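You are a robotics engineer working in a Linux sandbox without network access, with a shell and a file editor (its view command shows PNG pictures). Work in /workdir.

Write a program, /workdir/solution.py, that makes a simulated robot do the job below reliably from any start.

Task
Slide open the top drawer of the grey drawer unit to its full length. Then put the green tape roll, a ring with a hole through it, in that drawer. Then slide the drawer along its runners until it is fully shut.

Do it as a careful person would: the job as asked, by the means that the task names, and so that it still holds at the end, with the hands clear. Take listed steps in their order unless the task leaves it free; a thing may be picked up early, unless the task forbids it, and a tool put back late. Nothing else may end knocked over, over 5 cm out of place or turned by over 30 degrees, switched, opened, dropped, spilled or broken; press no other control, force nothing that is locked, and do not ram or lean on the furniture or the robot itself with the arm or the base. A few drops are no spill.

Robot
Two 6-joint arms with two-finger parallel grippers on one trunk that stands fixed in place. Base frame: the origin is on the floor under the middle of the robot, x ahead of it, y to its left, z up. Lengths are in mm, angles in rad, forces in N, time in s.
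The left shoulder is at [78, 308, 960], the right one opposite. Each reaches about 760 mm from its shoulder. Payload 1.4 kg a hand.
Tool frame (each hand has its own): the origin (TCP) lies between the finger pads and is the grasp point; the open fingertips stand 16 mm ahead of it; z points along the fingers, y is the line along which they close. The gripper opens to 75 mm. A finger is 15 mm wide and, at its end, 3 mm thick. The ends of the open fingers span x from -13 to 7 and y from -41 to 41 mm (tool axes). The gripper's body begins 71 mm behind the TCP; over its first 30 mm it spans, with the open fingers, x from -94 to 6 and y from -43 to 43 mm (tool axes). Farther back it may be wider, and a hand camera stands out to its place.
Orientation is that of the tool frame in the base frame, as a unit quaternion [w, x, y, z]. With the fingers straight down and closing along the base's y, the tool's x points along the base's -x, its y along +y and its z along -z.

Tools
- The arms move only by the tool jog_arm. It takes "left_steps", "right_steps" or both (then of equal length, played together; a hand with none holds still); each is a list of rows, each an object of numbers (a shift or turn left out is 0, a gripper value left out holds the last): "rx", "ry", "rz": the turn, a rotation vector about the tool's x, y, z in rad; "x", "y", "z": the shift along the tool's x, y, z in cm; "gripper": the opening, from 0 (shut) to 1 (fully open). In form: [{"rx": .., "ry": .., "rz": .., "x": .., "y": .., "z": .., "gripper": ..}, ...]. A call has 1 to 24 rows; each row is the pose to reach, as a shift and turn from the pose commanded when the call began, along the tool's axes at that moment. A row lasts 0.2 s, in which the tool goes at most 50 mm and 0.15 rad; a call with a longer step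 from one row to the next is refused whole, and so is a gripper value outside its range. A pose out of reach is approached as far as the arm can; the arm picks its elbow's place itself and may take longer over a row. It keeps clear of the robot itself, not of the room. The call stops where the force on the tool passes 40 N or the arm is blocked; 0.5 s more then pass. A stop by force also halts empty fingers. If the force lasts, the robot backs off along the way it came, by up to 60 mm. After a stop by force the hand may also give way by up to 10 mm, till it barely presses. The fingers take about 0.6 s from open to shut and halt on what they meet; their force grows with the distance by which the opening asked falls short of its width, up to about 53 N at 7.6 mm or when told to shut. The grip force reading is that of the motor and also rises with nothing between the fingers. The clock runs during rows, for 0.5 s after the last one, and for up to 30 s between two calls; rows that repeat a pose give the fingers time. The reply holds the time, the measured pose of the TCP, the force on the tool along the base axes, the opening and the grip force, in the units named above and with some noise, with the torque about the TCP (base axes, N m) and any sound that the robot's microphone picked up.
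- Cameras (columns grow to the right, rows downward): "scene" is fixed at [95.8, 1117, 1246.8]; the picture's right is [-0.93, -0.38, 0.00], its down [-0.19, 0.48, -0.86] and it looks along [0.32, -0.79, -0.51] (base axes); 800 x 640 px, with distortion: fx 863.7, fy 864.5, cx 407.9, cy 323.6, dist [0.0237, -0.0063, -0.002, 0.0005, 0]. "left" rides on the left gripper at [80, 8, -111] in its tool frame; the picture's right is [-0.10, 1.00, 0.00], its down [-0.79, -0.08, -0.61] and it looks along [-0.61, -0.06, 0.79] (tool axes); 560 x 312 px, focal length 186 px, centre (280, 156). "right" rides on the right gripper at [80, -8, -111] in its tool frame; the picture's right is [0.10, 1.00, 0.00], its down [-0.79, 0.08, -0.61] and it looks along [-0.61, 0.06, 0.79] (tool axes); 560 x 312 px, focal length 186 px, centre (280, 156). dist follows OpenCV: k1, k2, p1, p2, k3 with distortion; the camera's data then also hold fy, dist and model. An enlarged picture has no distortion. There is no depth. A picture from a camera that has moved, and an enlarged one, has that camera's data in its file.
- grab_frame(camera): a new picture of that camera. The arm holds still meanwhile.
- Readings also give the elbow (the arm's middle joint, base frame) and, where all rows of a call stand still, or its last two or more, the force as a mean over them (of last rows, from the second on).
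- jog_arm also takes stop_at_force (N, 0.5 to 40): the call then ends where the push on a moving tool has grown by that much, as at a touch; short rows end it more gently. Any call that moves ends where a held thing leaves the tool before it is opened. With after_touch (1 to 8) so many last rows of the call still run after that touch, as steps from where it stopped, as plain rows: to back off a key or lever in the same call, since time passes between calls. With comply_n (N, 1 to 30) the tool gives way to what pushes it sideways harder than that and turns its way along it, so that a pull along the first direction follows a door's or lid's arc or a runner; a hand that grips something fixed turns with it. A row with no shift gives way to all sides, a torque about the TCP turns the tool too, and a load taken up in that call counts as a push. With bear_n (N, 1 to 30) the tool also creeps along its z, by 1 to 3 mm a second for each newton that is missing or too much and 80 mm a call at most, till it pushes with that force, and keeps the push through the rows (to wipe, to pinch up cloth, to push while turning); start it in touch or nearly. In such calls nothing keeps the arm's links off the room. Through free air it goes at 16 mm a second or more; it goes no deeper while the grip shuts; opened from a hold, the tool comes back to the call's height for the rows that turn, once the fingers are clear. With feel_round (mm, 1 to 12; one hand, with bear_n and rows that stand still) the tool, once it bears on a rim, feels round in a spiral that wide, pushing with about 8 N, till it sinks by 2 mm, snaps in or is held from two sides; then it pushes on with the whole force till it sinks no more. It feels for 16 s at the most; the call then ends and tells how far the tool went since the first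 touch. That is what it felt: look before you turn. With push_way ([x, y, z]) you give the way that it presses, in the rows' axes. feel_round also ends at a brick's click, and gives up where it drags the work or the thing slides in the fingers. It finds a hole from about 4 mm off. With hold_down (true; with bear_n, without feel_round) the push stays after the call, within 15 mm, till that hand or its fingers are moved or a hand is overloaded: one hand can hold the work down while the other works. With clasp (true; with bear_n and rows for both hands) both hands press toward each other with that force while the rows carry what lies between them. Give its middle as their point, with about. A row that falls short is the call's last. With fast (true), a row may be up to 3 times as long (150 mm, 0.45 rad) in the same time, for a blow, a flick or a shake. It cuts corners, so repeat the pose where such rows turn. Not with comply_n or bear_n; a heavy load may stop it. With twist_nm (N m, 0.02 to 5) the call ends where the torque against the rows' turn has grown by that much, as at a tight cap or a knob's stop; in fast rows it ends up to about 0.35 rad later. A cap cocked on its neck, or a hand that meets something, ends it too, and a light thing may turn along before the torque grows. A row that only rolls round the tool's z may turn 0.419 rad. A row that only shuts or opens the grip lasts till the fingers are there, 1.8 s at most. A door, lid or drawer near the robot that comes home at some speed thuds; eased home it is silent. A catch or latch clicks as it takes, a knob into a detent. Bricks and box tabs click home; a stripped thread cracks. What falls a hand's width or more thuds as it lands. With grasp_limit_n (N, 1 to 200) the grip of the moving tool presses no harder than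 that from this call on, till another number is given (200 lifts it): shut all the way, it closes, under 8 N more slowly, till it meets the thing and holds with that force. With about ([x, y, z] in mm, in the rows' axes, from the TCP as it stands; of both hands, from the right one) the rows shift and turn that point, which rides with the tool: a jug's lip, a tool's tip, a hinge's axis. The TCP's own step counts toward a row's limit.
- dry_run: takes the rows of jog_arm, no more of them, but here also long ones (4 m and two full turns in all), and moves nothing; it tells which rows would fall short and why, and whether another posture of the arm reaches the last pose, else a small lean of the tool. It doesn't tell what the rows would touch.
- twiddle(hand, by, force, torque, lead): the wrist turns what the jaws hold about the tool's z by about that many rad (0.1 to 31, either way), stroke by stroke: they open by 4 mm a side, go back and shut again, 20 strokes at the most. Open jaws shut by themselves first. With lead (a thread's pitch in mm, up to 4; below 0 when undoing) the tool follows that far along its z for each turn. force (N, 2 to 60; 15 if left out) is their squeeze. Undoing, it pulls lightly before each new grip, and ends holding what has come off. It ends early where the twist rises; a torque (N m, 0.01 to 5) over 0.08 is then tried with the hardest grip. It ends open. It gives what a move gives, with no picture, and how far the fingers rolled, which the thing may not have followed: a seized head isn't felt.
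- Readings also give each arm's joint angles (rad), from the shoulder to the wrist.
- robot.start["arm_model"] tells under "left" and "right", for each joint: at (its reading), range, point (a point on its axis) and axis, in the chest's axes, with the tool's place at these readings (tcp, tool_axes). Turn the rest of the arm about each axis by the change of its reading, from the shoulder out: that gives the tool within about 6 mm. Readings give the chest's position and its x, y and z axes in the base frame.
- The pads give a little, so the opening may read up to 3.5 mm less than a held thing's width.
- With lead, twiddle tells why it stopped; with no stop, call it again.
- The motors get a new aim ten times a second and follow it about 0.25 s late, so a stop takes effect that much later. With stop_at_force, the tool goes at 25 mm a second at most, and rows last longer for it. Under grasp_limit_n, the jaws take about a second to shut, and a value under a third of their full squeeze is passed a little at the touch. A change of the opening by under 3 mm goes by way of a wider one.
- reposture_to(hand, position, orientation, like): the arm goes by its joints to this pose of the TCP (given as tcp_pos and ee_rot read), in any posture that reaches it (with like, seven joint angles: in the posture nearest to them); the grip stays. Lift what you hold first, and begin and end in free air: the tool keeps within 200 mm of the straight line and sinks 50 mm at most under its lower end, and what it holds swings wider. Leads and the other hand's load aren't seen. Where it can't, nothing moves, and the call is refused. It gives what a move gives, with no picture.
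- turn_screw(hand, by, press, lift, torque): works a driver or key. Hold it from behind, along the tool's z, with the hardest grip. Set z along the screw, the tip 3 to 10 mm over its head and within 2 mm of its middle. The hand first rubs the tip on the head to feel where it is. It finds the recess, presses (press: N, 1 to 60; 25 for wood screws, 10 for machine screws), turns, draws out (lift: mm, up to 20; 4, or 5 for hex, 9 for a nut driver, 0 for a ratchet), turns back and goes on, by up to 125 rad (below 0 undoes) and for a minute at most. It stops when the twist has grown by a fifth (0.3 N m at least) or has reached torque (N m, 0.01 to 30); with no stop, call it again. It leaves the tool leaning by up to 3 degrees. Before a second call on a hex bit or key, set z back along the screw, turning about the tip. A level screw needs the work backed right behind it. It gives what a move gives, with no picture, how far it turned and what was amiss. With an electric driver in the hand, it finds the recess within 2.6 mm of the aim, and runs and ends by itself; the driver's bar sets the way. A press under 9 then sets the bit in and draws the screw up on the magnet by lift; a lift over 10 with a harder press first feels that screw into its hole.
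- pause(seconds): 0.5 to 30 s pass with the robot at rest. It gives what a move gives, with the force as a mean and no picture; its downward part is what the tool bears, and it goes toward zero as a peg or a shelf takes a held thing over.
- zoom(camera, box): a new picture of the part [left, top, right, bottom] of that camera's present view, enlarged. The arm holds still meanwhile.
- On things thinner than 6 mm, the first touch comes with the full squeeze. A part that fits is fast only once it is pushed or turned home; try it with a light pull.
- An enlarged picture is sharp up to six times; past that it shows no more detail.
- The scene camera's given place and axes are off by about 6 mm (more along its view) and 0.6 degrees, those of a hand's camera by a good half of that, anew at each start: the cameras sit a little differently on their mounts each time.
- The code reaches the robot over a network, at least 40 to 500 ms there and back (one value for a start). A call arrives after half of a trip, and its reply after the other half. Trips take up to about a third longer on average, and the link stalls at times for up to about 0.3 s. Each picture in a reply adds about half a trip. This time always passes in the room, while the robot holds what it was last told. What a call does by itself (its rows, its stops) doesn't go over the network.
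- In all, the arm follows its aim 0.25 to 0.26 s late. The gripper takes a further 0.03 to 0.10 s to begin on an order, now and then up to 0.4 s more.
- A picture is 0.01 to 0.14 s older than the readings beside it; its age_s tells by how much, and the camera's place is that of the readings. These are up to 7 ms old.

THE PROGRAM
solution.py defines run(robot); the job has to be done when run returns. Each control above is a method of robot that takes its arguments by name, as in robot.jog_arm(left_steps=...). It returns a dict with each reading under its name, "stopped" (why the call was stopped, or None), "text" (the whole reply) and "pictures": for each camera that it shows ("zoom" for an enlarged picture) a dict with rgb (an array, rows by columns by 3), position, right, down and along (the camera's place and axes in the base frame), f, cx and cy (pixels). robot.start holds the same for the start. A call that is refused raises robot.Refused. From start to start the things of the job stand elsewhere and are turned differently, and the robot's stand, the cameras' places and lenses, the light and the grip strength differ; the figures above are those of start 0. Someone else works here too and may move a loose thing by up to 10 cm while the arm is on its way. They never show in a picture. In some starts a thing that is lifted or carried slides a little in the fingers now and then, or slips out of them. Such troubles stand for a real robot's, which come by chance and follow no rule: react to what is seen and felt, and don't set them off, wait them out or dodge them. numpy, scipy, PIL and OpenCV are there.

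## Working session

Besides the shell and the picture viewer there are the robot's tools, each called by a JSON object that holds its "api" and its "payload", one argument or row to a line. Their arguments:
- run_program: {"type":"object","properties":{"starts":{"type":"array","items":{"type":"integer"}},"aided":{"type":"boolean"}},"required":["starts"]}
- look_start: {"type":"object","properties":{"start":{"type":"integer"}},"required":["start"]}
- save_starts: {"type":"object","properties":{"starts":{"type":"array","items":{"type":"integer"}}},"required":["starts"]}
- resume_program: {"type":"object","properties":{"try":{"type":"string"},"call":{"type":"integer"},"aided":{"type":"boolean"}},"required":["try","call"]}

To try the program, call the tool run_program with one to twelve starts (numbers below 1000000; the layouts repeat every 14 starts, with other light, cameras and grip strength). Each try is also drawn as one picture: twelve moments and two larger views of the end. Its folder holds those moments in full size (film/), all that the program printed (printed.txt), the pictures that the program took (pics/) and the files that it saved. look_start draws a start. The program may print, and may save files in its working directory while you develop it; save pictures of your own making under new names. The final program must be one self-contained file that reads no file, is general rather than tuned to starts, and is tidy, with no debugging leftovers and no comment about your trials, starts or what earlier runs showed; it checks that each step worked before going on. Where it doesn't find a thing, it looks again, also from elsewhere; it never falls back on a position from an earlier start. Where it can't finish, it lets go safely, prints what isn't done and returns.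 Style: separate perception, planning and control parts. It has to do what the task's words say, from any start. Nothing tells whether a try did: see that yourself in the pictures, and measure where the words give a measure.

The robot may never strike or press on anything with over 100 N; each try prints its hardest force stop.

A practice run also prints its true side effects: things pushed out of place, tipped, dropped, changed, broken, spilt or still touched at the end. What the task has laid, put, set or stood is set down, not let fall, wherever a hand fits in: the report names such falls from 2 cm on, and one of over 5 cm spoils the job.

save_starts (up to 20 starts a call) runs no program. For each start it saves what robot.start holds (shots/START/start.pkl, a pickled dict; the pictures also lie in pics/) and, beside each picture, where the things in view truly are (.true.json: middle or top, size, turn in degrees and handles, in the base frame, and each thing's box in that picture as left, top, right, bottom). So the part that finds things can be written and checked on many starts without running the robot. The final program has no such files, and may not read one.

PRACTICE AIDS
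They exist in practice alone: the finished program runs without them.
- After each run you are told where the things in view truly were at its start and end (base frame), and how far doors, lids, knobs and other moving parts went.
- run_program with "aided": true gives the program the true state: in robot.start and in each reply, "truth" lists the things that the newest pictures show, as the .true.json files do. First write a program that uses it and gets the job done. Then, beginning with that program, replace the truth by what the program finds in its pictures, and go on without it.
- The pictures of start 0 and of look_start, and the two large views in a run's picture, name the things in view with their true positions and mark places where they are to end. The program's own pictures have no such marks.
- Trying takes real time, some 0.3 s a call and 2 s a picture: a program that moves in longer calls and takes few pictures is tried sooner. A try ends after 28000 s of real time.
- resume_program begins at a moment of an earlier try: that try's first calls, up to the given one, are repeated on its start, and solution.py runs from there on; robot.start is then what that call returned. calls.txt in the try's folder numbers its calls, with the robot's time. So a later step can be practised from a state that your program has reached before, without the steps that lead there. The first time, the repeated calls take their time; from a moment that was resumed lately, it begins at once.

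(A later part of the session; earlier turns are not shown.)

{"api": "look_start", "payload": {
  "start": 7
}}

```text
t: 0.0
left_tcp_pos: [392.1, 145.5, 837.3]
left_ee_rot: [0.003, 0.002, 1.0, 0.003]
left_contact_force: [0.0, 0.4, 0.1]
left_wrist_torque: [-0.02, 0.02, -0.01]
left_gripper_width: 75.1
left_grip_force: 0.1
left_joint angles: [0.393, 0.618, 0.0, 1.59, 0.93, 1.578, 0.389]
left_elbow: [221.1, 236.1, 1174.9]
right_tcp_pos: [392.2, -278.9, 797.8]
right_ee_rot: [0.003, 0.0, 1.0, 0.004]
right_contact_force: [-0.7, -0.1, -0.3]
right_wrist_torque: [0.04, 0.0, 0.0]
right_gripper_width: 75.0
right_grip_force: 0.0
right_joint angles: [0.054, 0.588, 0.0, 1.817, 0.731, 1.566, 0.052]
right_elbow: [229.4, -290.8, 1178.0]
chest position: [0.0, 0.0, 960.0]
chest axes: [[1.0, -0.0002, 0.0], [0.0002, 1.0, 0.0], [0.0, 0.0, 1.0]]
pictures: runs/002_start7/pics/000_scene.png, runs/002_start7/pics/000_right.png, runs/002_start7/pics/000_left.png
```

{"api": "look_start", "payload": {
  "start": 2
}}

```text
t: 0.0
left_tcp_pos: [276.0, 412.0, 815.6]
left_ee_rot: [-0.001, -0.003, 1.0, 0.004]
left_contact_force: [0.0, -0.4, 0.5]
left_wrist_torque: [0.01, -0.01, 0.01]
left_gripper_width: 74.8
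left_grip_force: 0.0
left_joint angles: [-0.401, 0.258, 0.0, 2.238, 0.644, 1.578, -0.396]
left_elbow: [137.1, 335.7, 1214.2]
right_tcp_pos: [333.0, 18.0, 796.9]
right_ee_rot: [0.003, -0.003, 1.0, 0.0]
right_contact_force: [-0.3, -0.2, -0.9]
right_wrist_torque: [-0.01, -0.04, -0.01]
right_gripper_width: 75.2
right_grip_force: 0.0
right_joint angles: [0.789, 0.838, 0.0, 1.377, 0.922, 1.574, 0.784]
right_elbow: [213.8, -146.8, 1135.5]
chest position: [0.0, -0.0, 960.2]
chest axes: [[1.0, 0.0004, 0.0], [-0.0004, 1.0, 0.0], [0.0, 0.0, 1.0]]
pictures: runs/003_start2/pics/000_scene.png, runs/003_start2/pics/000_right.png, runs/003_start2/pics/000_left.png
```

View /workdir/runs/002_start7/pics/000_scene.png

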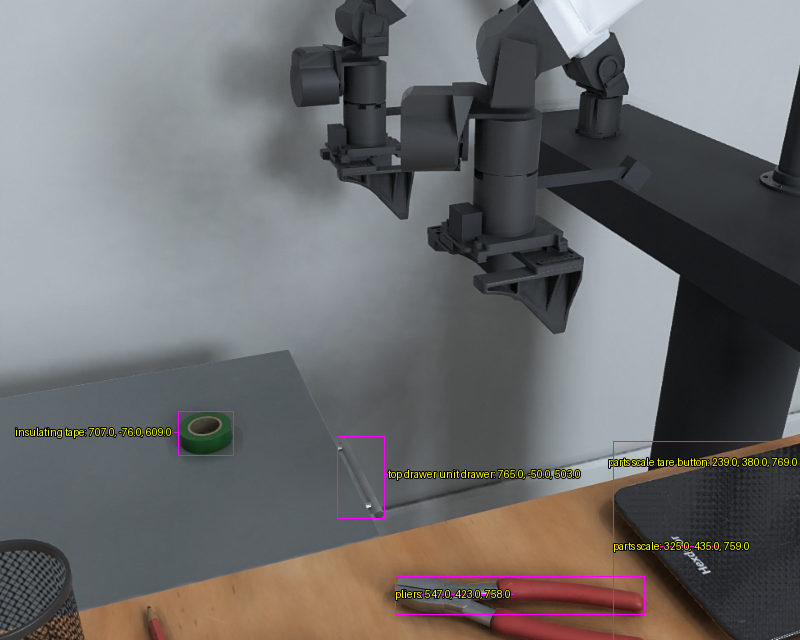

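View /workdir/runs/003_start2/pics/000_scene.png

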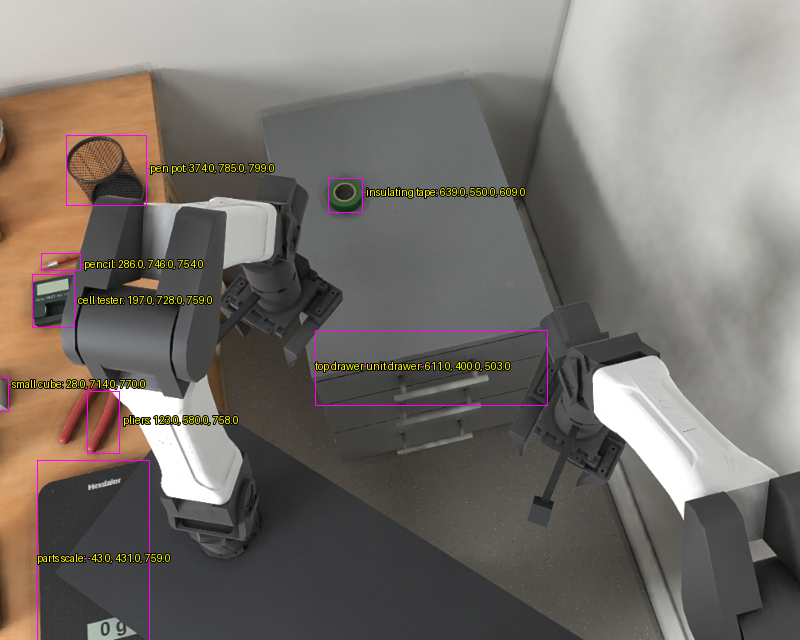

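```bash
cd /workdir; cat > dev/common.py <<'E'
import pickle,json,sys,numpy as np,cv2
def load(i):
    d=pickle.load(open(f'/workdir/shots/{i}/start.pkl','rb'))
    T={}
    for c in ('scene','left','right'):
        for t in json.load(open(f'/workdir/shots/{i}/pics/000_{c}.true.json'))['things']: T[t['name']]=t
    return d,T
def KD(p):
    return np.array([[p['f'],0,p['cx']],[0,p.get('fy',p['f']),p['cy']],[0,0,1.]]),np.array(p.get('dist',np.zeros(5)),float)
def Rof(p): return np.array([p['right'],p['down'],p['along']],float)
def proj(p,X):
    K,D=KD(p); Xc=(np.atleast_2d(X)-np.array(p['position']))@Rof(p).T
    return cv2.projectPoints(Xc.reshape(-1,1,3).astype(float),np.zeros(3),np.zeros(3),K,D)[0].reshape(-1,2),Xc[:,2]
def ray(p,uv):
    K,D=KD(p); n=cv2.undistortPoints(np.array(uv,float).reshape(-1,1,2),K,D).reshape(-1,2)
    return np.c_[n,np.ones(len(n))]@Rof(p)
def onz(p,uv,z):
    r=ray(p,uv); o=np.array(p['position']); return o+r*((z-o[2])/r[:,2])[:,None]
def unitframe(T):
    t=T['top drawer unit drawer']; a=np.array(t['axis'],float); a/=np.linalg.norm(a)
    o=np.array(t['handles'][0],float); o[2]=0
    R=np.array([a,np.cross([0,0,1],a),[0,0,1]]).T
    return o,R
E
cat > dev/m1.py <<'E'
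from common import *
np.set_printoptions(precision=0,suppress=True)
d,T=load(2); p=d['pictures']['scene']; o,R=unitframe(T)
print((onz(p,[(262,112),(470,70),(558,305),(305,362)],600)-o)@R)
print('desk',(onz(p,[(152,72),(175,200),(222,400)],750)-o)@R)
print('wall floor',(onz(p,[(610,490),(660,630)],0)-o)@R)
for z in (880,890,900):print('plat',onz(p,[(245,425),(580,640),(55,575)],z))
d,T=load(7); p=d['pictures']['scene']; o,R=unitframe(T)
print((onz(p,[(288,351),(380,536),(0,397)],600)-o)@R)
for z in (880,890,900):print('plat',onz(p,[(545,140),(800,293),(622,104),(800,175)],z))
d,T=load(0); p=d['pictures']['scene']; o,R=unitframe(T)
print((onz(p,[(314,320),(426,496),(0,382)],600)-o)@R)
for z in (880,890,900):print('plat',onz(p,[(638,318),(715,112),(800,352)],z))
for z in (800,810,820,830):print('platb',onz(p,[(630,382),(800,420)],z))
E
cd dev; python3 m1.py; python3 -c "
from common import *
a=[load(i)[0]['pictures']['scene']['rgb'] for i in (12,3)]
a=[np.clip(255*(x/255.)**0.6,0,255).astype(np.uint8) for x in a]
cv2.imwrite('v.png',np.hstack(a)[:,:,::-1])"
```

```text
[[-599. -202.  600.]
 [-607.  217.  600.]
 [ -70.  223.  600.]
 [ -68. -213.  600.]]
desk [[-591. -365.  750.]
 [-320. -354.  750.]
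 [  25. -325.  750.]]
wall floor [[162. 392.   0.]
 [471. 391.   0.]]
plat [[164. 346. 880.]
 [161. -88. 880.]
 [-75. 419. 880.]]
plat [[163. 343. 890.]
 [159. -86. 890.]
 [-73. 415. 890.]]
plat [[161. 339. 900.]
 [158. -84. 900.]
 [-72. 410. 900.]]
[[ -51.  220.  600.]
 [ -47. -197.  600.]
 [-435.  226.  600.]]
plat [[ 197. -245.  880.]
 [ 213.  272.  880.]
 [ -16. -388.  880.]
 [ -24.    3.  880.]]
plat [[ 214. -214.  890.]
 [ 230.  288.  890.]
 [   8. -352.  890.]
 [  -0.   27.  890.]]
plat [[ 231. -182.  900.]
 [ 247.  305.  900.]
 [  31. -317.  900.]
 [  24.   51.  900.]]
[[ -38.  187.  600.]
 [ -39. -222.  600.]
 [-463.  193.  600.]]
plat [[ 153.  469.  880.]
 [ 148. -136.  880.]
 [  28.  475.  880.]]
plat [[ 151.  487.  890.]
 [ 147. -102.  890.]
 [  29.  493.  890.]]
plat [[150. 505. 900.]
 [145. -68. 900.]
 [ 31. 510. 900.]]
platb [[153. 446. 800.]
 [ 11. 449. 800.]]
platb [[152. 461. 810.]
 [ 13. 463. 810.]]
platb [[150. 476. 820.]
 [ 15. 478. 820.]]
platb [[149. 491. 830.]
 [ 16. 493. 830.]]
```

View /workdir/dev/v.png

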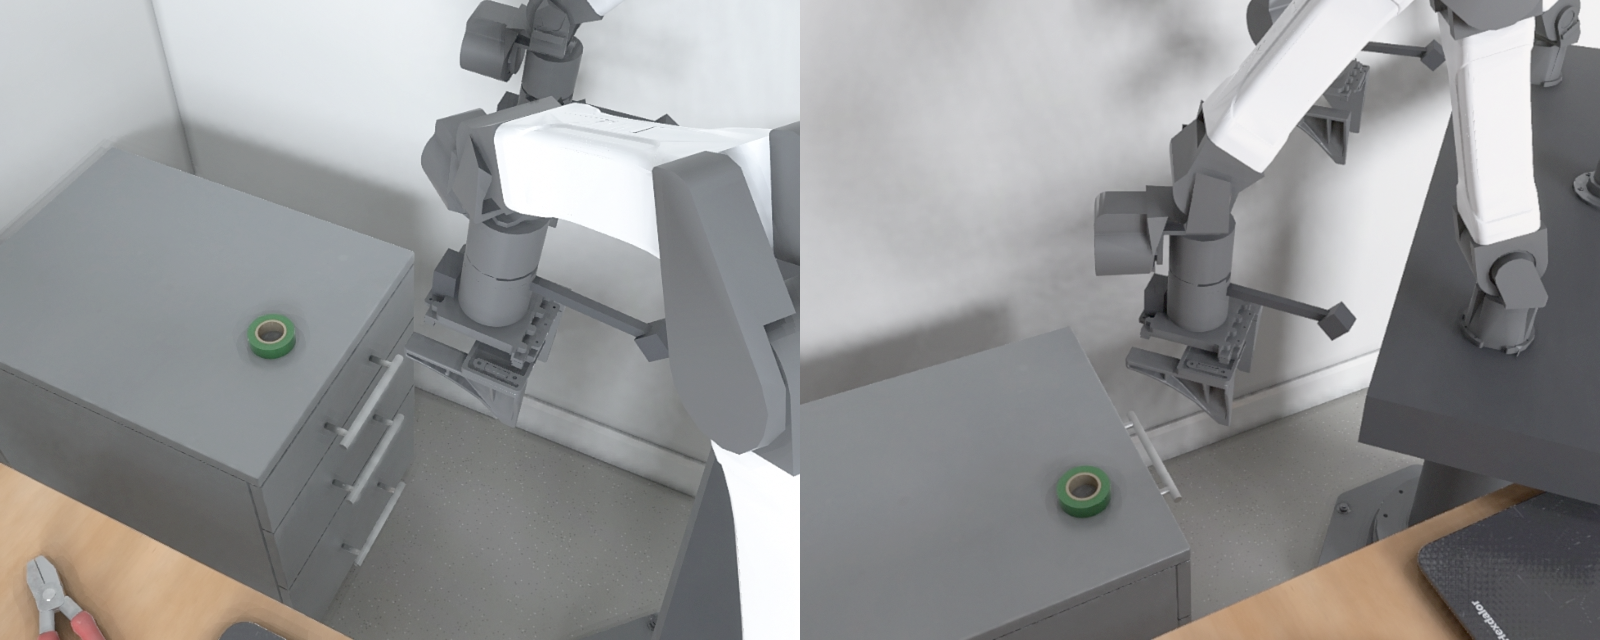

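```bash
cd /workdir; cat > solution.py <<'E'
import numpy as np, pickle, time
def show(tag,r):
    print('---',tag,list(r.keys()),list(r.get('pictures',{}).keys())); print(r['text'])
def run(robot):
    print([m for m in dir(robot) if not m.startswith('__')])
    r=robot.jog_arm(right_steps=[{'z':-2},{'z':-4}]); show('jog',r)
    r=robot.dry_run(right_steps=[{'z':10},{'z':30},{'z':30,'x':20},{'z':30,'x':30},{'z':20,'x':-40}]); show('dry',r)
    r=robot.dry_run(right_steps=[{'z':10}]); show('dry',r)
    r=robot.grab_frame(camera='right'); show('grab',r)
    r=robot.zoom(camera='right',box=[260,60,480,184]); show('zoom',r)
    print({k:(v if k!='rgb' else v.shape) for k,v in r['pictures']['zoom'].items()})
    r=robot.zoom(camera='right',box=[0,0,560,312]); 
    print({k:(v if k!='rgb' else v.shape) for k,v in r['pictures']['zoom'].items()})
    r=robot.zoom(camera='right',box=[150,0,450,300]); 
    print({k:(v if k!='rgb' else v.shape) for k,v in r['pictures']['zoom'].items()})
    r=robot.zoom(camera='scene',box=[150,380,420,560]); 
    print({k:(v if k!='rgb' else v.shape) for k,v in r['pictures']['zoom'].items()})
    r=robot.pause(seconds=0.5); show('pause',r)
E
```

```text
(no output)
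```

{"api": "run_program", "payload": {
  "starts": [7],
  "aided": true
}}

```text
start 7: the program ran to its end; ended at 4 s after 9 calls; force stops 0; side effects: none; picture: runs/004_start7/film.png
truly, at the start (base frame, mm): top drawer unit drawer middle [765.0, -50.0, 503.0], slid to 0.0 (shut 0.0, open 455.0); insulating tape middle [707.0, -76.0, 609.0], turned -124.0 degrees; parts scale tare button middle [239.0, 380.0, 769.0], slid to -0.0 (shut 0.0, open 2.0); parts scale middle [325.0, 435.0, 759.0], turned -90.0 degrees; pliers middle [547.0, 423.0, 758.0], turned -30.0 degrees
truly, at the end (base frame, mm): top drawer unit drawer middle [765.0, -50.0, 503.0], slid to 0.0 (shut 0.0, open 455.0); insulating tape middle [707.0, -76.0, 609.0], turned -124.0 degrees; parts scale tare button middle [239.0, 380.0, 769.0], slid to -0.0 (shut 0.0, open 2.0); parts scale middle [325.0, 435.0, 759.0], turned -90.0 degrees; pliers middle [547.0, 423.0, 758.0], turned -30.0 degrees
truly, parts that move: top drawer unit drawer slides from 0 (shut) to 455 (open) mm: 0 at the start, 0 to 0 on the way, 0 at the end; parts scale tare button slides from 0 (shut) to 2 (open) mm: -0 at the start, -0 to -0 on the way, -0 at the end
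res'] []
every row is in reach
--- grab ['stopped', 'text', 'taken', 'truth', 'pictures'] ['right']
taken
--- zoom ['stopped', 'text', '2.52 times; it has an f, cx and cy of its own', 'truth', 'pictures'] ['zoom']
2.52 times; it has an f, cx and cy of its own
{'position': array([ 309.8, -287.4,  945.8]), 'right': array([-0.097 ,  0.9953,  0.007 ]), 'down': array([0.7938, 0.0732, 0.6038]), 'along': array([ 0.6004,  0.0641, -0.7971]), 'f': 468.3, 'cx': 53.5, 'cy': 241.5, 'age_s': 0.051, 'rgb': (312, 560, 3)}
{'position': array([ 309.8, -287.4,  945.8]), 'right': array([-0.097 ,  0.9953,  0.0069]), 'down': array([0.7938, 0.0732, 0.6039]), 'along': array([ 0.6004,  0.0641, -0.7971]), 'f': 186.1, 'cx': 280.0, 'cy': 156.0, 'age_s': 0.04, 'rgb': (312, 560, 3)}
{'position': array([ 309.8, -287.4,  945.8]), 'right': array([-0.097 ,  0.9953,  0.0069]), 'down': array([0.7938, 0.0732, 0.6039]), 'along': array([ 0.6005,  0.0641, -0.797 ]), 'f': 193.6, 'cx': 268.8, 'cy': 162.2, 'age_s': 0.033, 'rgb': (312, 560, 3)}
{'position': array([ 777.2,  812.7, 1216.5]), 'right': array([-0.9419,  0.3358,  0.    ]), 'down': array([ 0.1562,  0.4382, -0.8852]), 'along': array([-0.2972, -0.8338, -0.4652]), 'f': 2562.6, 'cx': 764.0, 'cy': -114.0, 'age_s': 0.034, 'rgb': (640, 800, 3)}
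--- pause ['stopped', 'text', 't', 'left_tcp_pos', 'left_ee_rot', 'left_contact_force', 'left_mean force', 'left_wrist_torque', 'left_gripper_width', 'left_grip_force', 'left_joint angles', 'left_elbow', 'right_tcp_pos', 'right_ee_rot', 'right_contact_force', 'right_mean force', 'right_wrist_torque', 'right_gripper_width', 'right_grip_force', 'right_joint angles', 'right_elbow', 'chest position', 'chest axes', 'truth', 'pictures'] []
t: 4.1
left_tcp_pos: [392.1, 145.6, 837.3]
left_ee_rot: [0.003, 0.001, 1.0, 0.003]
left_contact_force: [-0.3, -0.9, 0.1]
left_mean force: [-0.29, 0.0, 0.0]
left_wrist_torque: [0.0, -0.02, 0.01]
left_gripper_width: 75.1
left_grip_force: 0.1
left_joint angles: [0.393, 0.618, 0.0, 1.59, 0.93, 1.578, 0.389]
left_elbow: [221.1, 236.1, 1174.9]
right_tcp_pos: [388.7, -279.5, 834.1]
right_ee_rot: [-0.004, 0.0, 1.0, 0.003]
right_contact_force: [-1.8, 0.3, -1.3]
right_mean force: [-0.62, -0.21, -1.67]
right_wrist_torque: [-0.01, -0.02, 0.0]
right_gripper_width: 75.0
right_grip_force: 0.1
right_joint angles: [0.052, 0.52, 0.0, 1.766, 0.866, 1.566, 0.052]
right_elbow: [209.0, -293.6, 1190.4]
chest position: [0.0, 0.0, 960.0]
chest axes: [[1.0, 0.0, 0.0], [0.0, 1.0, 0.0], [0.0, 0.0, 1.0]]
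```

```bash
cd /workdir/runs/004_start7; ls . pics film; cat calls.txt; grep -v '^left_\|^chest' printed.txt | head -40; python3 -c "
import cv2,glob,numpy as np
f=sorted(glob.glob('pics/*zoom*.png'));print(f)
a=cv2.imread(f[0]);b=cv2.imread(f[-1]);c=cv2.imread(f[1])
o=np.zeros((640,1360,3),np.uint8);o[:312,:560]=a;o[320:632,:560]=c;o[:,560:]=b
cv2.imwrite('/workdir/dev/v.png',o)"
```

```text
.:
calls.txt
film
film.png
pics
printed.txt
solution.py

film:
00_0s.png
01_0s.png
02_0s.png
03_0s.png
04_0s.png
05_0s.png
06_4s.png
07_4s.png
08_4s.png
09_4s.png
10_4s.png
11_4s.png

pics:
000_left.json
000_left.png
000_right.json
000_right.png
000_scene.json
000_scene.png
004_right.json
004_right.png
005_zoom.json
005_zoom.png
006_zoom.json
006_zoom.png
007_zoom.json
007_zoom.png
008_zoom.json
008_zoom.png
1 1.1 s jog_arm
2 1.3 s dry_run
3 1.5 s dry_run
4 1.6 s grab_frame
5 1.9 s zoom
6 2.2 s zoom
7 2.5 s zoom
8 2.8 s zoom
9 4.1 s pause
['Refused', '_answer', '_n', 'start']
--- jog ['stopped', 'text', 't', 'left_tcp_pos', 'left_ee_rot', 'left_contact_force', 'left_wrist_torque', 'left_gripper_width', 'left_grip_force', 'left_joint angles', 'left_elbow', 'right_tcp_pos', 'right_ee_rot', 'right_contact_force', 'right_wrist_torque', 'right_gripper_width', 'right_grip_force', 'right_joint angles', 'right_elbow', "right joints allow a turn about the tool's z of", 'chest position', 'chest axes', 'truth', 'pictures'] []
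t: 1.1
right_tcp_pos: [388.4, -279.1, 833.8]
right_ee_rot: [-0.005, 0.0, 1.0, 0.003]
right_contact_force: [-3.0, -0.2, -2.3]
right_wrist_torque: [0.01, -0.04, 0.0]
right_gripper_width: 75.0
right_grip_force: 0.0
right_joint angles: [0.054, 0.52, 0.0, 1.766, 0.864, 1.566, 0.052]
right_elbow: [209.0, -293.6, 1190.4]
right joints allow a turn about the tool's z of: [2.094, -2.094]
--- dry ['stopped', 'text', 'right hand would fall short', 'truth', 'pictures'] []
right hand would fall short: row 4, 5 (row 4: the arm would meet the robot's body; short by 70.0 mm and 0.0 rad; no clear posture reaches the last pose from here)
--- dry ['stopped', 'text', 'every row is in reach', 'truth', 'pictures'] []
every row is in reach
--- grab ['stopped', 'text', 'taken', 'truth', 'pictures'] ['right']
taken
--- zoom ['stopped', 'text', '2.52 times; it has an f, cx and cy of its own', 'truth', 'pictures'] ['zoom']
2.52 times; it has an f, cx and cy of its own
{'position': array([ 309.8, -287.4,  945.8]), 'right': array([-0.097 ,  0.9953,  0.007 ]), 'down': array([0.7938, 0.0732, 0.6038]), 'along': array([ 0.6004,  0.0641, -0.7971]), 'f': 468.3, 'cx': 53.5, 'cy': 241.5, 'age_s': 0.051, 'rgb': (312, 560, 3)}
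{'position': array([ 309.8, -287.4,  945.8]), 'right': array([-0.097 ,  0.9953,  0.0069]), 'down': array([0.7938, 0.0732, 0.6039]), 'along': array([ 0.6004,  0.0641, -0.7971]), 'f': 186.1, 'cx': 280.0, 'cy': 156.0, 'age_s': 0.04, 'rgb': (312, 560, 3)}
{'position': array([ 309.8, -287.4,  945.8]), 'right': array([-0.097 ,  0.9953,  0.0069]), 'down': array([0.7938, 0.0732, 0.6039]), 'along': array([ 0.6005,  0.0641, -0.797 ]), 'f': 193.6, 'cx': 268.8, 'cy': 162.2, 'age_s': 0.033, 'rgb': (312, 560, 3)}
{'position': array([ 777.2,  812.7, 1216.5]), 'right': array([-0.9419,  0.3358,  0.    ]), 'down': array([ 0.1562,  0.4382, -0.8852]), 'along': array([-0.2972, -0.8338, -0.4652]), 'f': 2562.6, 'cx': 764.0, 'cy': -114.0, 'age_s': 0.034, 'rgb': (640, 800, 3)}
--- pause ['stopped', 'text', 't', 'left_tcp_pos', 'left_ee_rot', 'left_contact_force', 'left_mean force', 'left_wrist_torque', 'left_gripper_width', 'left_grip_force', 'left_joint angles', 'left_elbow', 'right_tcp_pos', 'right_ee_rot', 'right_contact_force', 'right_mean force', 'right_wrist_torque', 'right_gripper_width', 'right_grip_force', 'right_joint angles', 'right_elbow', 'chest position', 'chest axes', 'truth', 'pictures'] []
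t: 4.1
right_tcp_pos: [388.7, -279.5, 834.1]
right_ee_rot: [-0.004, 0.0, 1.0, 0.003]
right_contact_force: [-1.8, 0.3, -1.3]
right_mean force: [-0.62, -0.21, -1.67]
right_wrist_torque: [-0.01, -0.02, 0.0]
right_gripper_width: 75.0
right_grip_force: 0.1
right_joint angles: [0.052, 0.52, 0.0, 1.766, 0.866, 1.566, 0.052]
right_elbow: [209.0, -293.6, 1190.4]
['pics/005_zoom.png', 'pics/006_zoom.png', 'pics/007_zoom.png', 'pics/008_zoom.png']
```

View /workdir/dev/v.png

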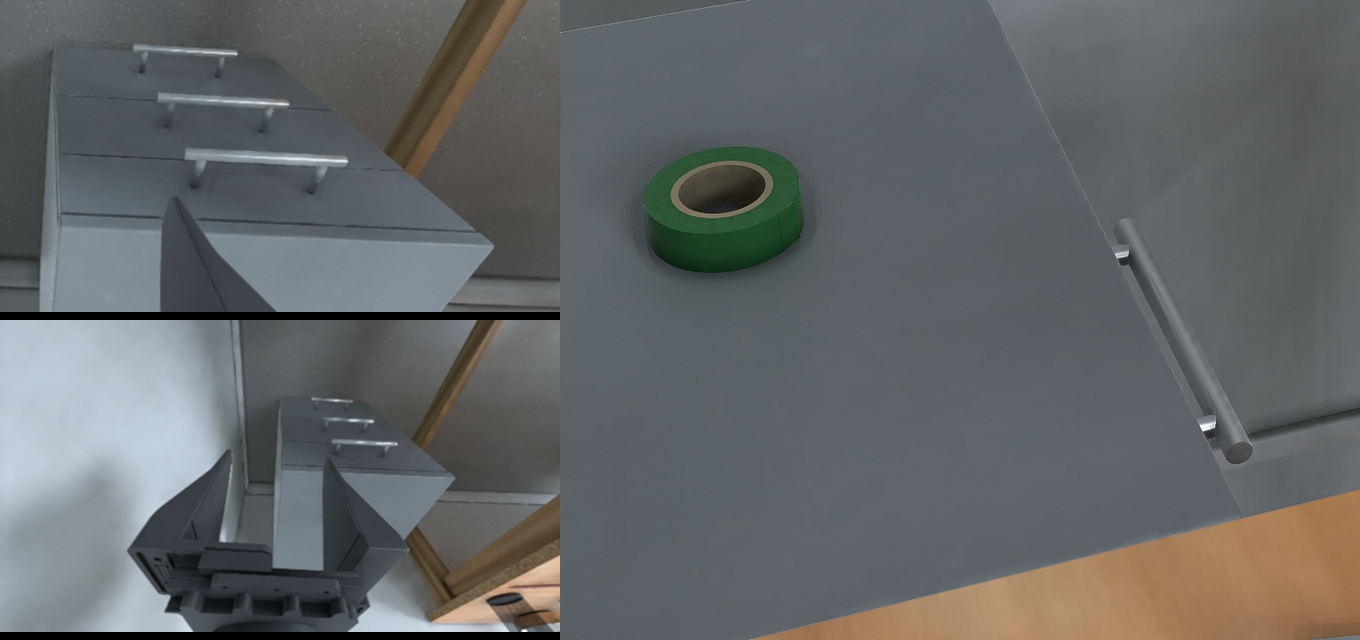

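```bash
cd /workdir; cat > dev/lib0.py <<'E'
import numpy as np, pickle, cv2
from scipy.spatial.transform import Rotation as Rot
UP=np.array([0,0,1.])
def rotv(v): return Rot.from_rotvec(np.asarray(v,float)).as_matrix()
def logr(R): return Rot.from_matrix(R).as_rotvec()
def pose(R,p):
    T=np.eye(4); T[:3,:3]=R; T[:3,3]=p; return T
def inv(T): return pose(T[:3,:3].T,-T[:3,:3].T@T[:3,3])
def unit(v): v=np.asarray(v,float); return v/np.linalg.norm(v)
def axes(z,x):
    z=unit(z); x=np.asarray(x,float); x=unit(x-z*(x@z)); return np.array([x,np.cross(z,x),z]).T
def lean(az,th,roll=0):
    h=np.array([np.cos(az),np.sin(az),0]); z=np.sin(th)*h-np.cos(th)*UP; x=-np.cos(th)*h-np.sin(th)*UP
    return axes(z,x)@rotv([0,0,roll])
def between(A,B,s):
    return pose(A[:3,:3]@rotv(s*logr(A[:3,:3].T@B[:3,:3])),A[:3,3]+s*(B[:3,3]-A[:3,3]))
L1,L2,L3,TX,TZ,OFF=264.0,252.2,74.0,44.0,166.3,0.24
def ik(side,T):
    s=1 if side=='left' else -1
    R=T[:3,:3]; base=np.array([60,300*s,960.])
    W=T[:3,3]-TX*R[:,0]-TZ*R[:,2]
    az=np.arctan2(*(W-base)[1::-1]); h=np.array([np.cos(az),np.sin(az),0]); n=np.cross(UP,h)
    z=R[:,2]; yaw=np.arcsin(z@n); pitch=np.arctan2(z@h,z[2])%(2*np.pi)
    d=np.sin(pitch)*h+np.cos(pitch)*UP
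    P=W-L3*d; S=base+20*h; v=P-S; r=np.linalg.norm(v); el=np.arctan2(v@h,v[2])
    c=np.clip((r*r-L1*L1-L2*L2)/(2*L1*L2),-1,1); bend=np.arccos(c)
    q2=el-np.arctan2(L2*np.sin(bend),L1+L2*c); q4=bend+OFF; q5=pitch-q2-q4
    x0=np.cross(n,d); roll=np.arctan2(np.cross(x0,R[:,0])@z,x0@R[:,0])
    E=S+L1*(np.sin(q2)*h+np.cos(q2)*UP)
    return dict(az=az,q2=q2,q4=q4,q5=q5,yaw=yaw,roll=roll,r=r,E=E,P=P,W=W,S=S)
class Arm:
    def __init__(s,robot,side):
        s.robot=robot; s.side=side; s.take(robot.start); s.log=[]
    def take(s,r):
        s.r=r; q=r[s.side+'_ee_rot']; s.T=pose(Rot.from_quat([*q[1:],q[0]]).as_matrix(),r[s.side+'_tcp_pos'])
        s.F=np.array(r[s.side+'_contact_force']); s.w=r[s.side+'_gripper_width']
    def rows(s,Ts,g=None):
        out=[]
        for T in Ts:
            D=inv(s.T)@T; v=logr(D[:3,:3]); p=D[:3,3]/10
            row=dict(zip(('x','y','z','rx','ry','rz'),map(float,[*p,*v])))
            if g is not None: row['gripper']=g
            out.append(row)
        return out
    def jog(s,Ts,g=None,**k):
        r=s.robot.jog_arm(**{s.side+'_steps':s.rows(Ts,g)},**k); s.take(r); return r
    def dry(s,Ts): return s.robot.dry_run(**{s.side+'_steps':s.rows(Ts)})['text']
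    def go(s,T,g=None,step=30,say=True,**k):
        while True:
            d=np.linalg.norm(T[:3,3]-s.T[:3,3]); a=np.linalg.norm(logr(s.T[:3,:3].T@T[:3,:3]))
            n=max(1,int(np.ceil(max(d/step,a/0.1))))
            r=s.jog([between(s.T,T,(i+1)/n) for i in range(min(n,24))],g,**k)
            if n<=24 or r['stopped']: break
        if say: print('go t=%.1f'%r['t'],s.T[:3,3],'err',np.round(s.T[:3,3]-T[:3,3],1),'deg',np.round(np.degrees(logr(s.T[:3,:3]@T[:3,:3].T)),1),'F',s.F,'w',s.w,r['stopped'],extra(r))
        return r
    def grip(s,g,**k):
        r=s.jog([s.T],g,**k); print('grip',s.w,r[s.side+'_grip_force'],s.T[:3,3],s.F,extra(r)); return r
def extra(r):
    return [l for l in r['text'].split('\n') if not l.startswith(('left_','right_','t:','chest')) and 'joints allow' not in l]
def truth(r):
    t=r['truth']; t=t['things'] if isinstance(t,dict) else t
    return {x['name']:x for x in t}
def unitframe(T):
    t=T['top drawer unit drawer']; a=unit(t['axis'])
    o=np.array(t['handles'][0],float)-a*t['now']; o[2]=0
    return pose(np.array([a,np.cross(UP,a),UP]).T,o)
SAVED=[]
def snap(robot,arm,cam,box=None,tag=''):
    r=robot.zoom(camera=cam,box=box) if box else robot.grab_frame(camera=cam)
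    p=list(r['pictures'].values())[0]
    SAVED.append(dict(tag=tag,cam=cam,pic=p,T=arm.T.copy(),w=arm.w,q=arm.r[arm.side+'_joint angles'],truth=r.get('truth')))
    pickle.dump(SAVED,open('saved.pkl','wb')); return p
E
cat > dev/e1.py <<'E'
def run(robot):
    U=unitframe(truth(robot.start)); out=U[:3,0]; az=np.arctan2(-out[1],-out[0])
    side='left' if U[1,3]>100 else 'right'
    a=Arm(robot,side)
    P=lambda *v:(U@np.array([*v,1.]))[:3]
    snap(robot,a,'scene',tag='s')
    for k,(p,R) in enumerate([(P(140,0,720),lean(az,.35)),(P(90,-60,640),lean(az,.5)),(P(90,90,640),lean(az+.3,.5))]):
        T=pose(R,p); print(a.dry([T]),{k:np.round(v,2) for k,v in ik(side,T).items()})
        a.go(T); a.go(T); snap(robot,a,side,tag='v%d'%k); snap(robot,a,side,[150,0,410,145],tag='z%d'%k)
    roll=np.pi/2*(1 if side=='left' else -1)
    best=min((1,-1),key=lambda s:abs(ik(side,pose(lean(az,.6,s*np.pi/2),P(0,0,516)))['roll']))
    R=lean(az,.6,best*np.pi/2)
    for k,b in enumerate((120,60)):
        T=pose(R,P(0,0,516)-b*R[:,2]); print(a.dry([T]),{k:np.round(v,2) for k,v in ik(side,T).items()})
        a.go(T); a.go(T);a.go(T); snap(robot,a,side,tag='h%d'%k); snap(robot,a,side,[150,0,410,145],tag='hz%d'%k)
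        print(a.r[side+'_joint angles'])
    for g in (0.5,0): a.grip(g); snap(robot,a,side,tag='g')
    snap(robot,a,'scene',tag='s')
E
cat dev/lib0.py dev/e1.py > solution.py
```

```text
(no output)
```

{"api": "run_program", "payload": {
  "starts": [7,2],
  "aided": true
}}

```text
start 7: the program ran to its end; ended at 24 s after 33 calls; force stops 0; side effects: none; picture: runs/005_start7/film.png
truly, at the start (base frame, mm): top drawer unit drawer middle [765.0, -50.0, 503.0], slid to 0.0 (shut 0.0, open 455.0); insulating tape middle [707.0, -76.0, 609.0], turned -124.0 degrees; parts scale tare button middle [239.0, 380.0, 769.0], slid to -0.0 (shut 0.0, open 2.0); parts scale middle [325.0, 435.0, 759.0], turned -90.0 degrees; pliers middle [547.0, 423.0, 758.0], turned -30.0 degrees
truly, at the end (base frame, mm): top drawer unit drawer middle [765.0, -50.0, 503.0], slid to 0.0 (shut 0.0, open 455.0); insulating tape middle [707.0, -76.0, 609.0], turned -124.0 degrees; parts scale tare button middle [239.0, 380.0, 769.0], slid to -0.0 (shut 0.0, open 2.0); parts scale middle [325.0, 435.0, 759.0], turned -90.0 degrees; pliers middle [547.0, 423.0, 758.0], turned -30.0 degrees; middle drawer unit drawer middle [761.0, -50.0, 348.0], slid to 0.0 (shut 0.0, open 455.0)
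truly, parts that move: top drawer unit drawer slides from 0 (shut) to 455 (open) mm: 0 at the start, 0 to 0 on the way, 0 at the end; parts scale tare button slides from 0 (shut) to 2 (open) mm: -0 at the start, -0 to -0 on the way, -0 at the end; middle drawer unit drawer slides from 0 (shut) to 455 (open) mm: 0 at the start, 0 to 0 on the way, 0 at the end
oat64(416.03), 'E': array([ 251.59, -121.58, 1065.96]), 'P': array([372.78,  -8.72, 875.75]), 'W': array([392.89,  10.  , 807.04]), 'S': array([  74.64, -286.37,  960.  ])}
go t=6.1 [436.9  10.4 641.9] err [2.9 0.4 1.9] deg [ 0.  -0.3 -0.5] F [-5.6 -4.9  5.3] w 75.0 None []
go t=7.0 [437.5  12.5 641.6] err [3.5 2.5 1.6] deg [ 0.4 -0.5 -0.1] F [ 0.6  0.9 -0.3] w 75.0 None []
every row is in reach {'az': np.float64(0.42), 'q2': np.float64(0.98), 'q4': np.float64(2.03), 'q5': np.float64(-0.37), 'yaw': np.float64(-0.06), 'roll': np.float64(0.1), 'r': np.float64(322.83), 'E': array([ 278.81, -203.35, 1107.12]), 'P': array([ 362.44, -166.41,  872.08]), 'W': array([ 394.72, -152.15,  807.04]), 'S': array([  78.29, -291.92,  960.  ])}
go t=9.7 [ 427.8 -144.3  629.5] err [ -6.2  -4.3 -10.5] deg [-0.8  0.9 -0.3] F [-0.6 -0.2 -1.2] w 75.0 None []
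go t=10.8 [ 434.4 -139.4  641. ] err [0.4 0.6 1. ] deg [-0.  -0.2  0.1] F [ 2.2  1.5 -3.4] w 75.0 None []
every row is in reach {'az': np.float64(0.77), 'q2': np.float64(1.26), 'q4': np.float64(1.64), 'q5': np.float64(-0.21), 'yaw': np.float64(-0.4), 'roll': np.float64(-0.89), 'r': np.float64(395.24), 'E': array([ 254.34, -111.02, 1041.59]), 'P': array([338.98, -28.72, 818.73]), 'W': array([362.34,  -6.  , 752.29]), 'S': array([  74.34, -286.06,  960.  ])}
go t=15.1 [459.7 -48.2 622.7] err [3.5 1.8 7.7] deg [ 1.  -0.3 -0. ] F [-2.6 -2.4  3.3] w 75.0 None []
go t=16.0 [457.  -48.6 615.8] err [0.8 1.4 0.8] deg [ 0.  -0.3  0.2] F [-3.8 -4.1  4.9] w 75.0 None []
go t=16.9 [456.5 -49.8 614.9] err [ 0.3  0.2 -0.1] deg [-0.1 -0.2  0.2] F [ 0.2 -0.3  0.1] w 75.0 None []
[0.771, 1.258, 0.0, 1.637, -0.213, 1.977, -0.899]
every row is in reach {'az': np.float64(0.72), 'q2': np.float64(1.48), 'q4': np.float64(1.36), 'q5': np.float64(-0.17), 'yaw': np.float64(-0.38), 'roll': np.float64(-0.95), 'r': np.float64(436.92), 'E': array([ 272.92, -113.82,  984.73]), 'P': array([370.72, -28.3 , 768.56]), 'W': array([396.22,  -6.  , 702.77]), 'S': array([  75.06, -286.83,  960.  ])}
go t=18.7 [491.2 -50.1 568.5] err [ 1.1 -0.1  3. ] deg [ 0.  -0.3 -0.2] F [-6.3 -2.9  6.3] w 75.0 None []
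go t=19.6 [488.5 -51.2 563.3] err [-1.6 -1.2 -2.2] deg [-0.4  0.1 -0.2] F [-5.3 -4.2  6.9] w 75.0 None []
go t=20.5 [489.9 -49.3 564.2] err [-0.2  0.7 -1.3] deg [-0.1  0.2  0.1] F [0.5 0.4 0.2] w 75.0 None []
[0.721, 1.482, 0.0, 1.354, -0.169, 1.951, -0.944]
grip 38.4 0.0 [489.8 -49.6 563.8] [-0.3 -0.3  0.8] []
grip 0.0 40.5 [489.7 -49.2 563.5] [ 0.6  1.  -1.7] []

start 2: the program ran to its end; ended at 19 s after 33 calls; force stops 0; side effects: none; picture: runs/005_start2/film.png
truly, at the start (base frame, mm): top drawer unit drawer middle [611.0, 400.0, 503.0], slid to 0.0 (shut 0.0, open 455.0); insulating tape middle [639.0, 550.0, 609.0], turned -12.0 degrees; pliers middle [123.0, 580.0, 758.0], turned 15.0 degrees; parts scale middle [-43.0, 431.0, 759.0], turned -45.0 degrees; cell tester middle [197.0, 728.0, 759.0], turned -45.0 degrees; pencil middle [286.0, 746.0, 754.0], turned -37.0 degrees; pen pot middle [374.0, 785.0, 799.0], turned -45.0 degrees; small cube middle [28.0, 714.0, 770.0], turned -42.0 degrees
truly, at the end (base frame, mm): top drawer unit drawer middle [611.0, 400.0, 503.0], slid to 0.0 (shut 0.0, open 455.0); insulating tape middle [639.0, 550.0, 609.0], turned -12.0 degrees
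truly, parts that move: top drawer unit drawer slides from 0 (shut) to 455 (open) mm: 0 at the start, 0 to 0 on the way, 0 at the end
64(-0.63), 'q2': np.float64(1.19), 'q4': np.float64(1.81), 'q5': np.float64(0.04), 'yaw': np.float64(0.59), 'roll': np.float64(0.19), 'r': np.float64(365.75), 'E': array([ 274.08,  144.42, 1059.24]), 'P': array([351.44,  88.2 , 825.87]), 'W': array([357.8 ,  83.58, 752.29]), 'S': array([ 76.18, 288.24, 960.  ])}
go t=10.3 [341.3 142.4 722.1] err [-51.8 -38.7 107.1] deg [-37.9 -20.3  78.7] F [-0.4 -0.2  1.5] w 74.8 None ['left hand out of reach, approached as far as the arm can: row 1 (row 1: the arm would meet the other arm; short by 8.0 mm and 0.105 rad)']
go t=11.1 [341.3 142.4 722.1] err [-51.8 -38.7 107.1] deg [-37.9 -20.3  78.7] F [ 0.6 -0.4  1.3] w 74.8 None ['left hand out of reach, approached as far as the arm can: row 1 (row 1: the arm would meet the other arm; short by 8.0 mm and 0.105 rad)']
go t=12.0 [341.2 142.5 722.1] err [-51.9 -38.6 107.1] deg [-37.9 -20.3  78.7] F [0.4 0.2 1.3] w 74.8 None ['left hand out of reach, approached as far as the arm can: row 1 (row 1: the arm would meet the other arm; short by 8.0 mm and 0.105 rad)']
[0.553, 0.604, 0.0, 2.194, 0.244, 1.901, 1.293]
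left hand would fall short: row 1 (row 1: the arm would meet the other arm; short by 185.0 mm and 1.553 rad; another posture of the arm reaches the last pose) {'az': np.float64(-0.54), 'q2': np.float64(1.37), 'q4': np.float64(1.67), 'q5': np.float64(-0.06), 'yaw': np.float64(0.58), 'roll': np.float64(0.3), 'r': np.float64(389.13), 'E': array([ 299.03,  157.02, 1013.48]), 'P': array([371.31, 113.78, 775.76]), 'W': array([381.76, 107.53, 702.77]), 'S': array([ 77.16, 289.73, 960.  ])}
go t=13.5 [341.1 142.5 722. ] err [-75.9 -62.5 156.5] deg [-37.9 -20.3  78.7] F [0.7 0.3 1.1] w 74.8 None ['left hand out of reach, approached as far as the arm can: row 1 (row 1: the arm would meet the other arm; short by 11.0 mm and 0.105 rad)']
go t=14.3 [341.1 142.5 722. ] err [-75.9 -62.5 156.5] deg [-37.9 -20.3  78.7] F [ 0.6 -0.2  1.5] w 74.8 None ['left hand out of reach, approached as far as the arm can: row 1 (row 1: the arm would meet the other arm; short by 12.0 mm and 0.105 rad)']
go t=15.2 [341.1 142.6 722. ] err [-75.9 -62.4 156.5] deg [-37.9 -20.3  78.7] F [ 0.6 -0.8  0.8] w 74.8 None ['left hand out of reach, approached as far as the arm can: row 1 (row 1: the arm would meet the other arm; short by 12.0 mm and 0.105 rad)']
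[0.553, 0.604, 0.0, 2.194, 0.244, 1.901, 1.293]
grip 38.0 0.1 [341.4 143.2 721.7] [0.  0.1 1.6] []
grip 0.0 38.9 [341.2 143.  721.7] [ 1.8 -0.4  1.1] []
```

```bash
cd /workdir; cat > dev/tile.py <<'E'
import pickle,sys,numpy as np,cv2
def tile(ims,cols=3,out='/workdir/dev/v.png',W=560,H=312,labels=None):
    rows=(len(ims)+cols-1)//cols; o=np.zeros((rows*H,cols*W,3),np.uint8)
    for k,im in enumerate(ims):
        s=min(W/im.shape[1],H/im.shape[0])
        if s!=1: im=cv2.resize(im,None,fx=s,fy=s,interpolation=cv2.INTER_AREA if s<1 else cv2.INTER_CUBIC)
        im=np.ascontiguousarray(im[:H,:W]).copy()
        cv2.putText(im,str(labels[k] if labels else k),(4,18),0,0.55,(255,255,0),1,cv2.LINE_AA)
        o[k//cols*H:k//cols*H+im.shape[0],k%cols*W:k%cols*W+im.shape[1]]=im
    cv2.imwrite(out,o[:,:,::-1])
if __name__=='__main__':
    S=pickle.load(open(sys.argv[1]+'/saved.pkl','rb'))
    ids=[int(x) for x in sys.argv[2:]] or range(len(S))
    tile([S[i]['pic']['rgb'] for i in ids],labels=['%d %s'%(i,S[i]['tag']) for i in ids])
E
python3 dev/tile.py runs/005_start7 1 2 3 4 5 6 7 8 9 10 12 13
```

```text
(no output)
```

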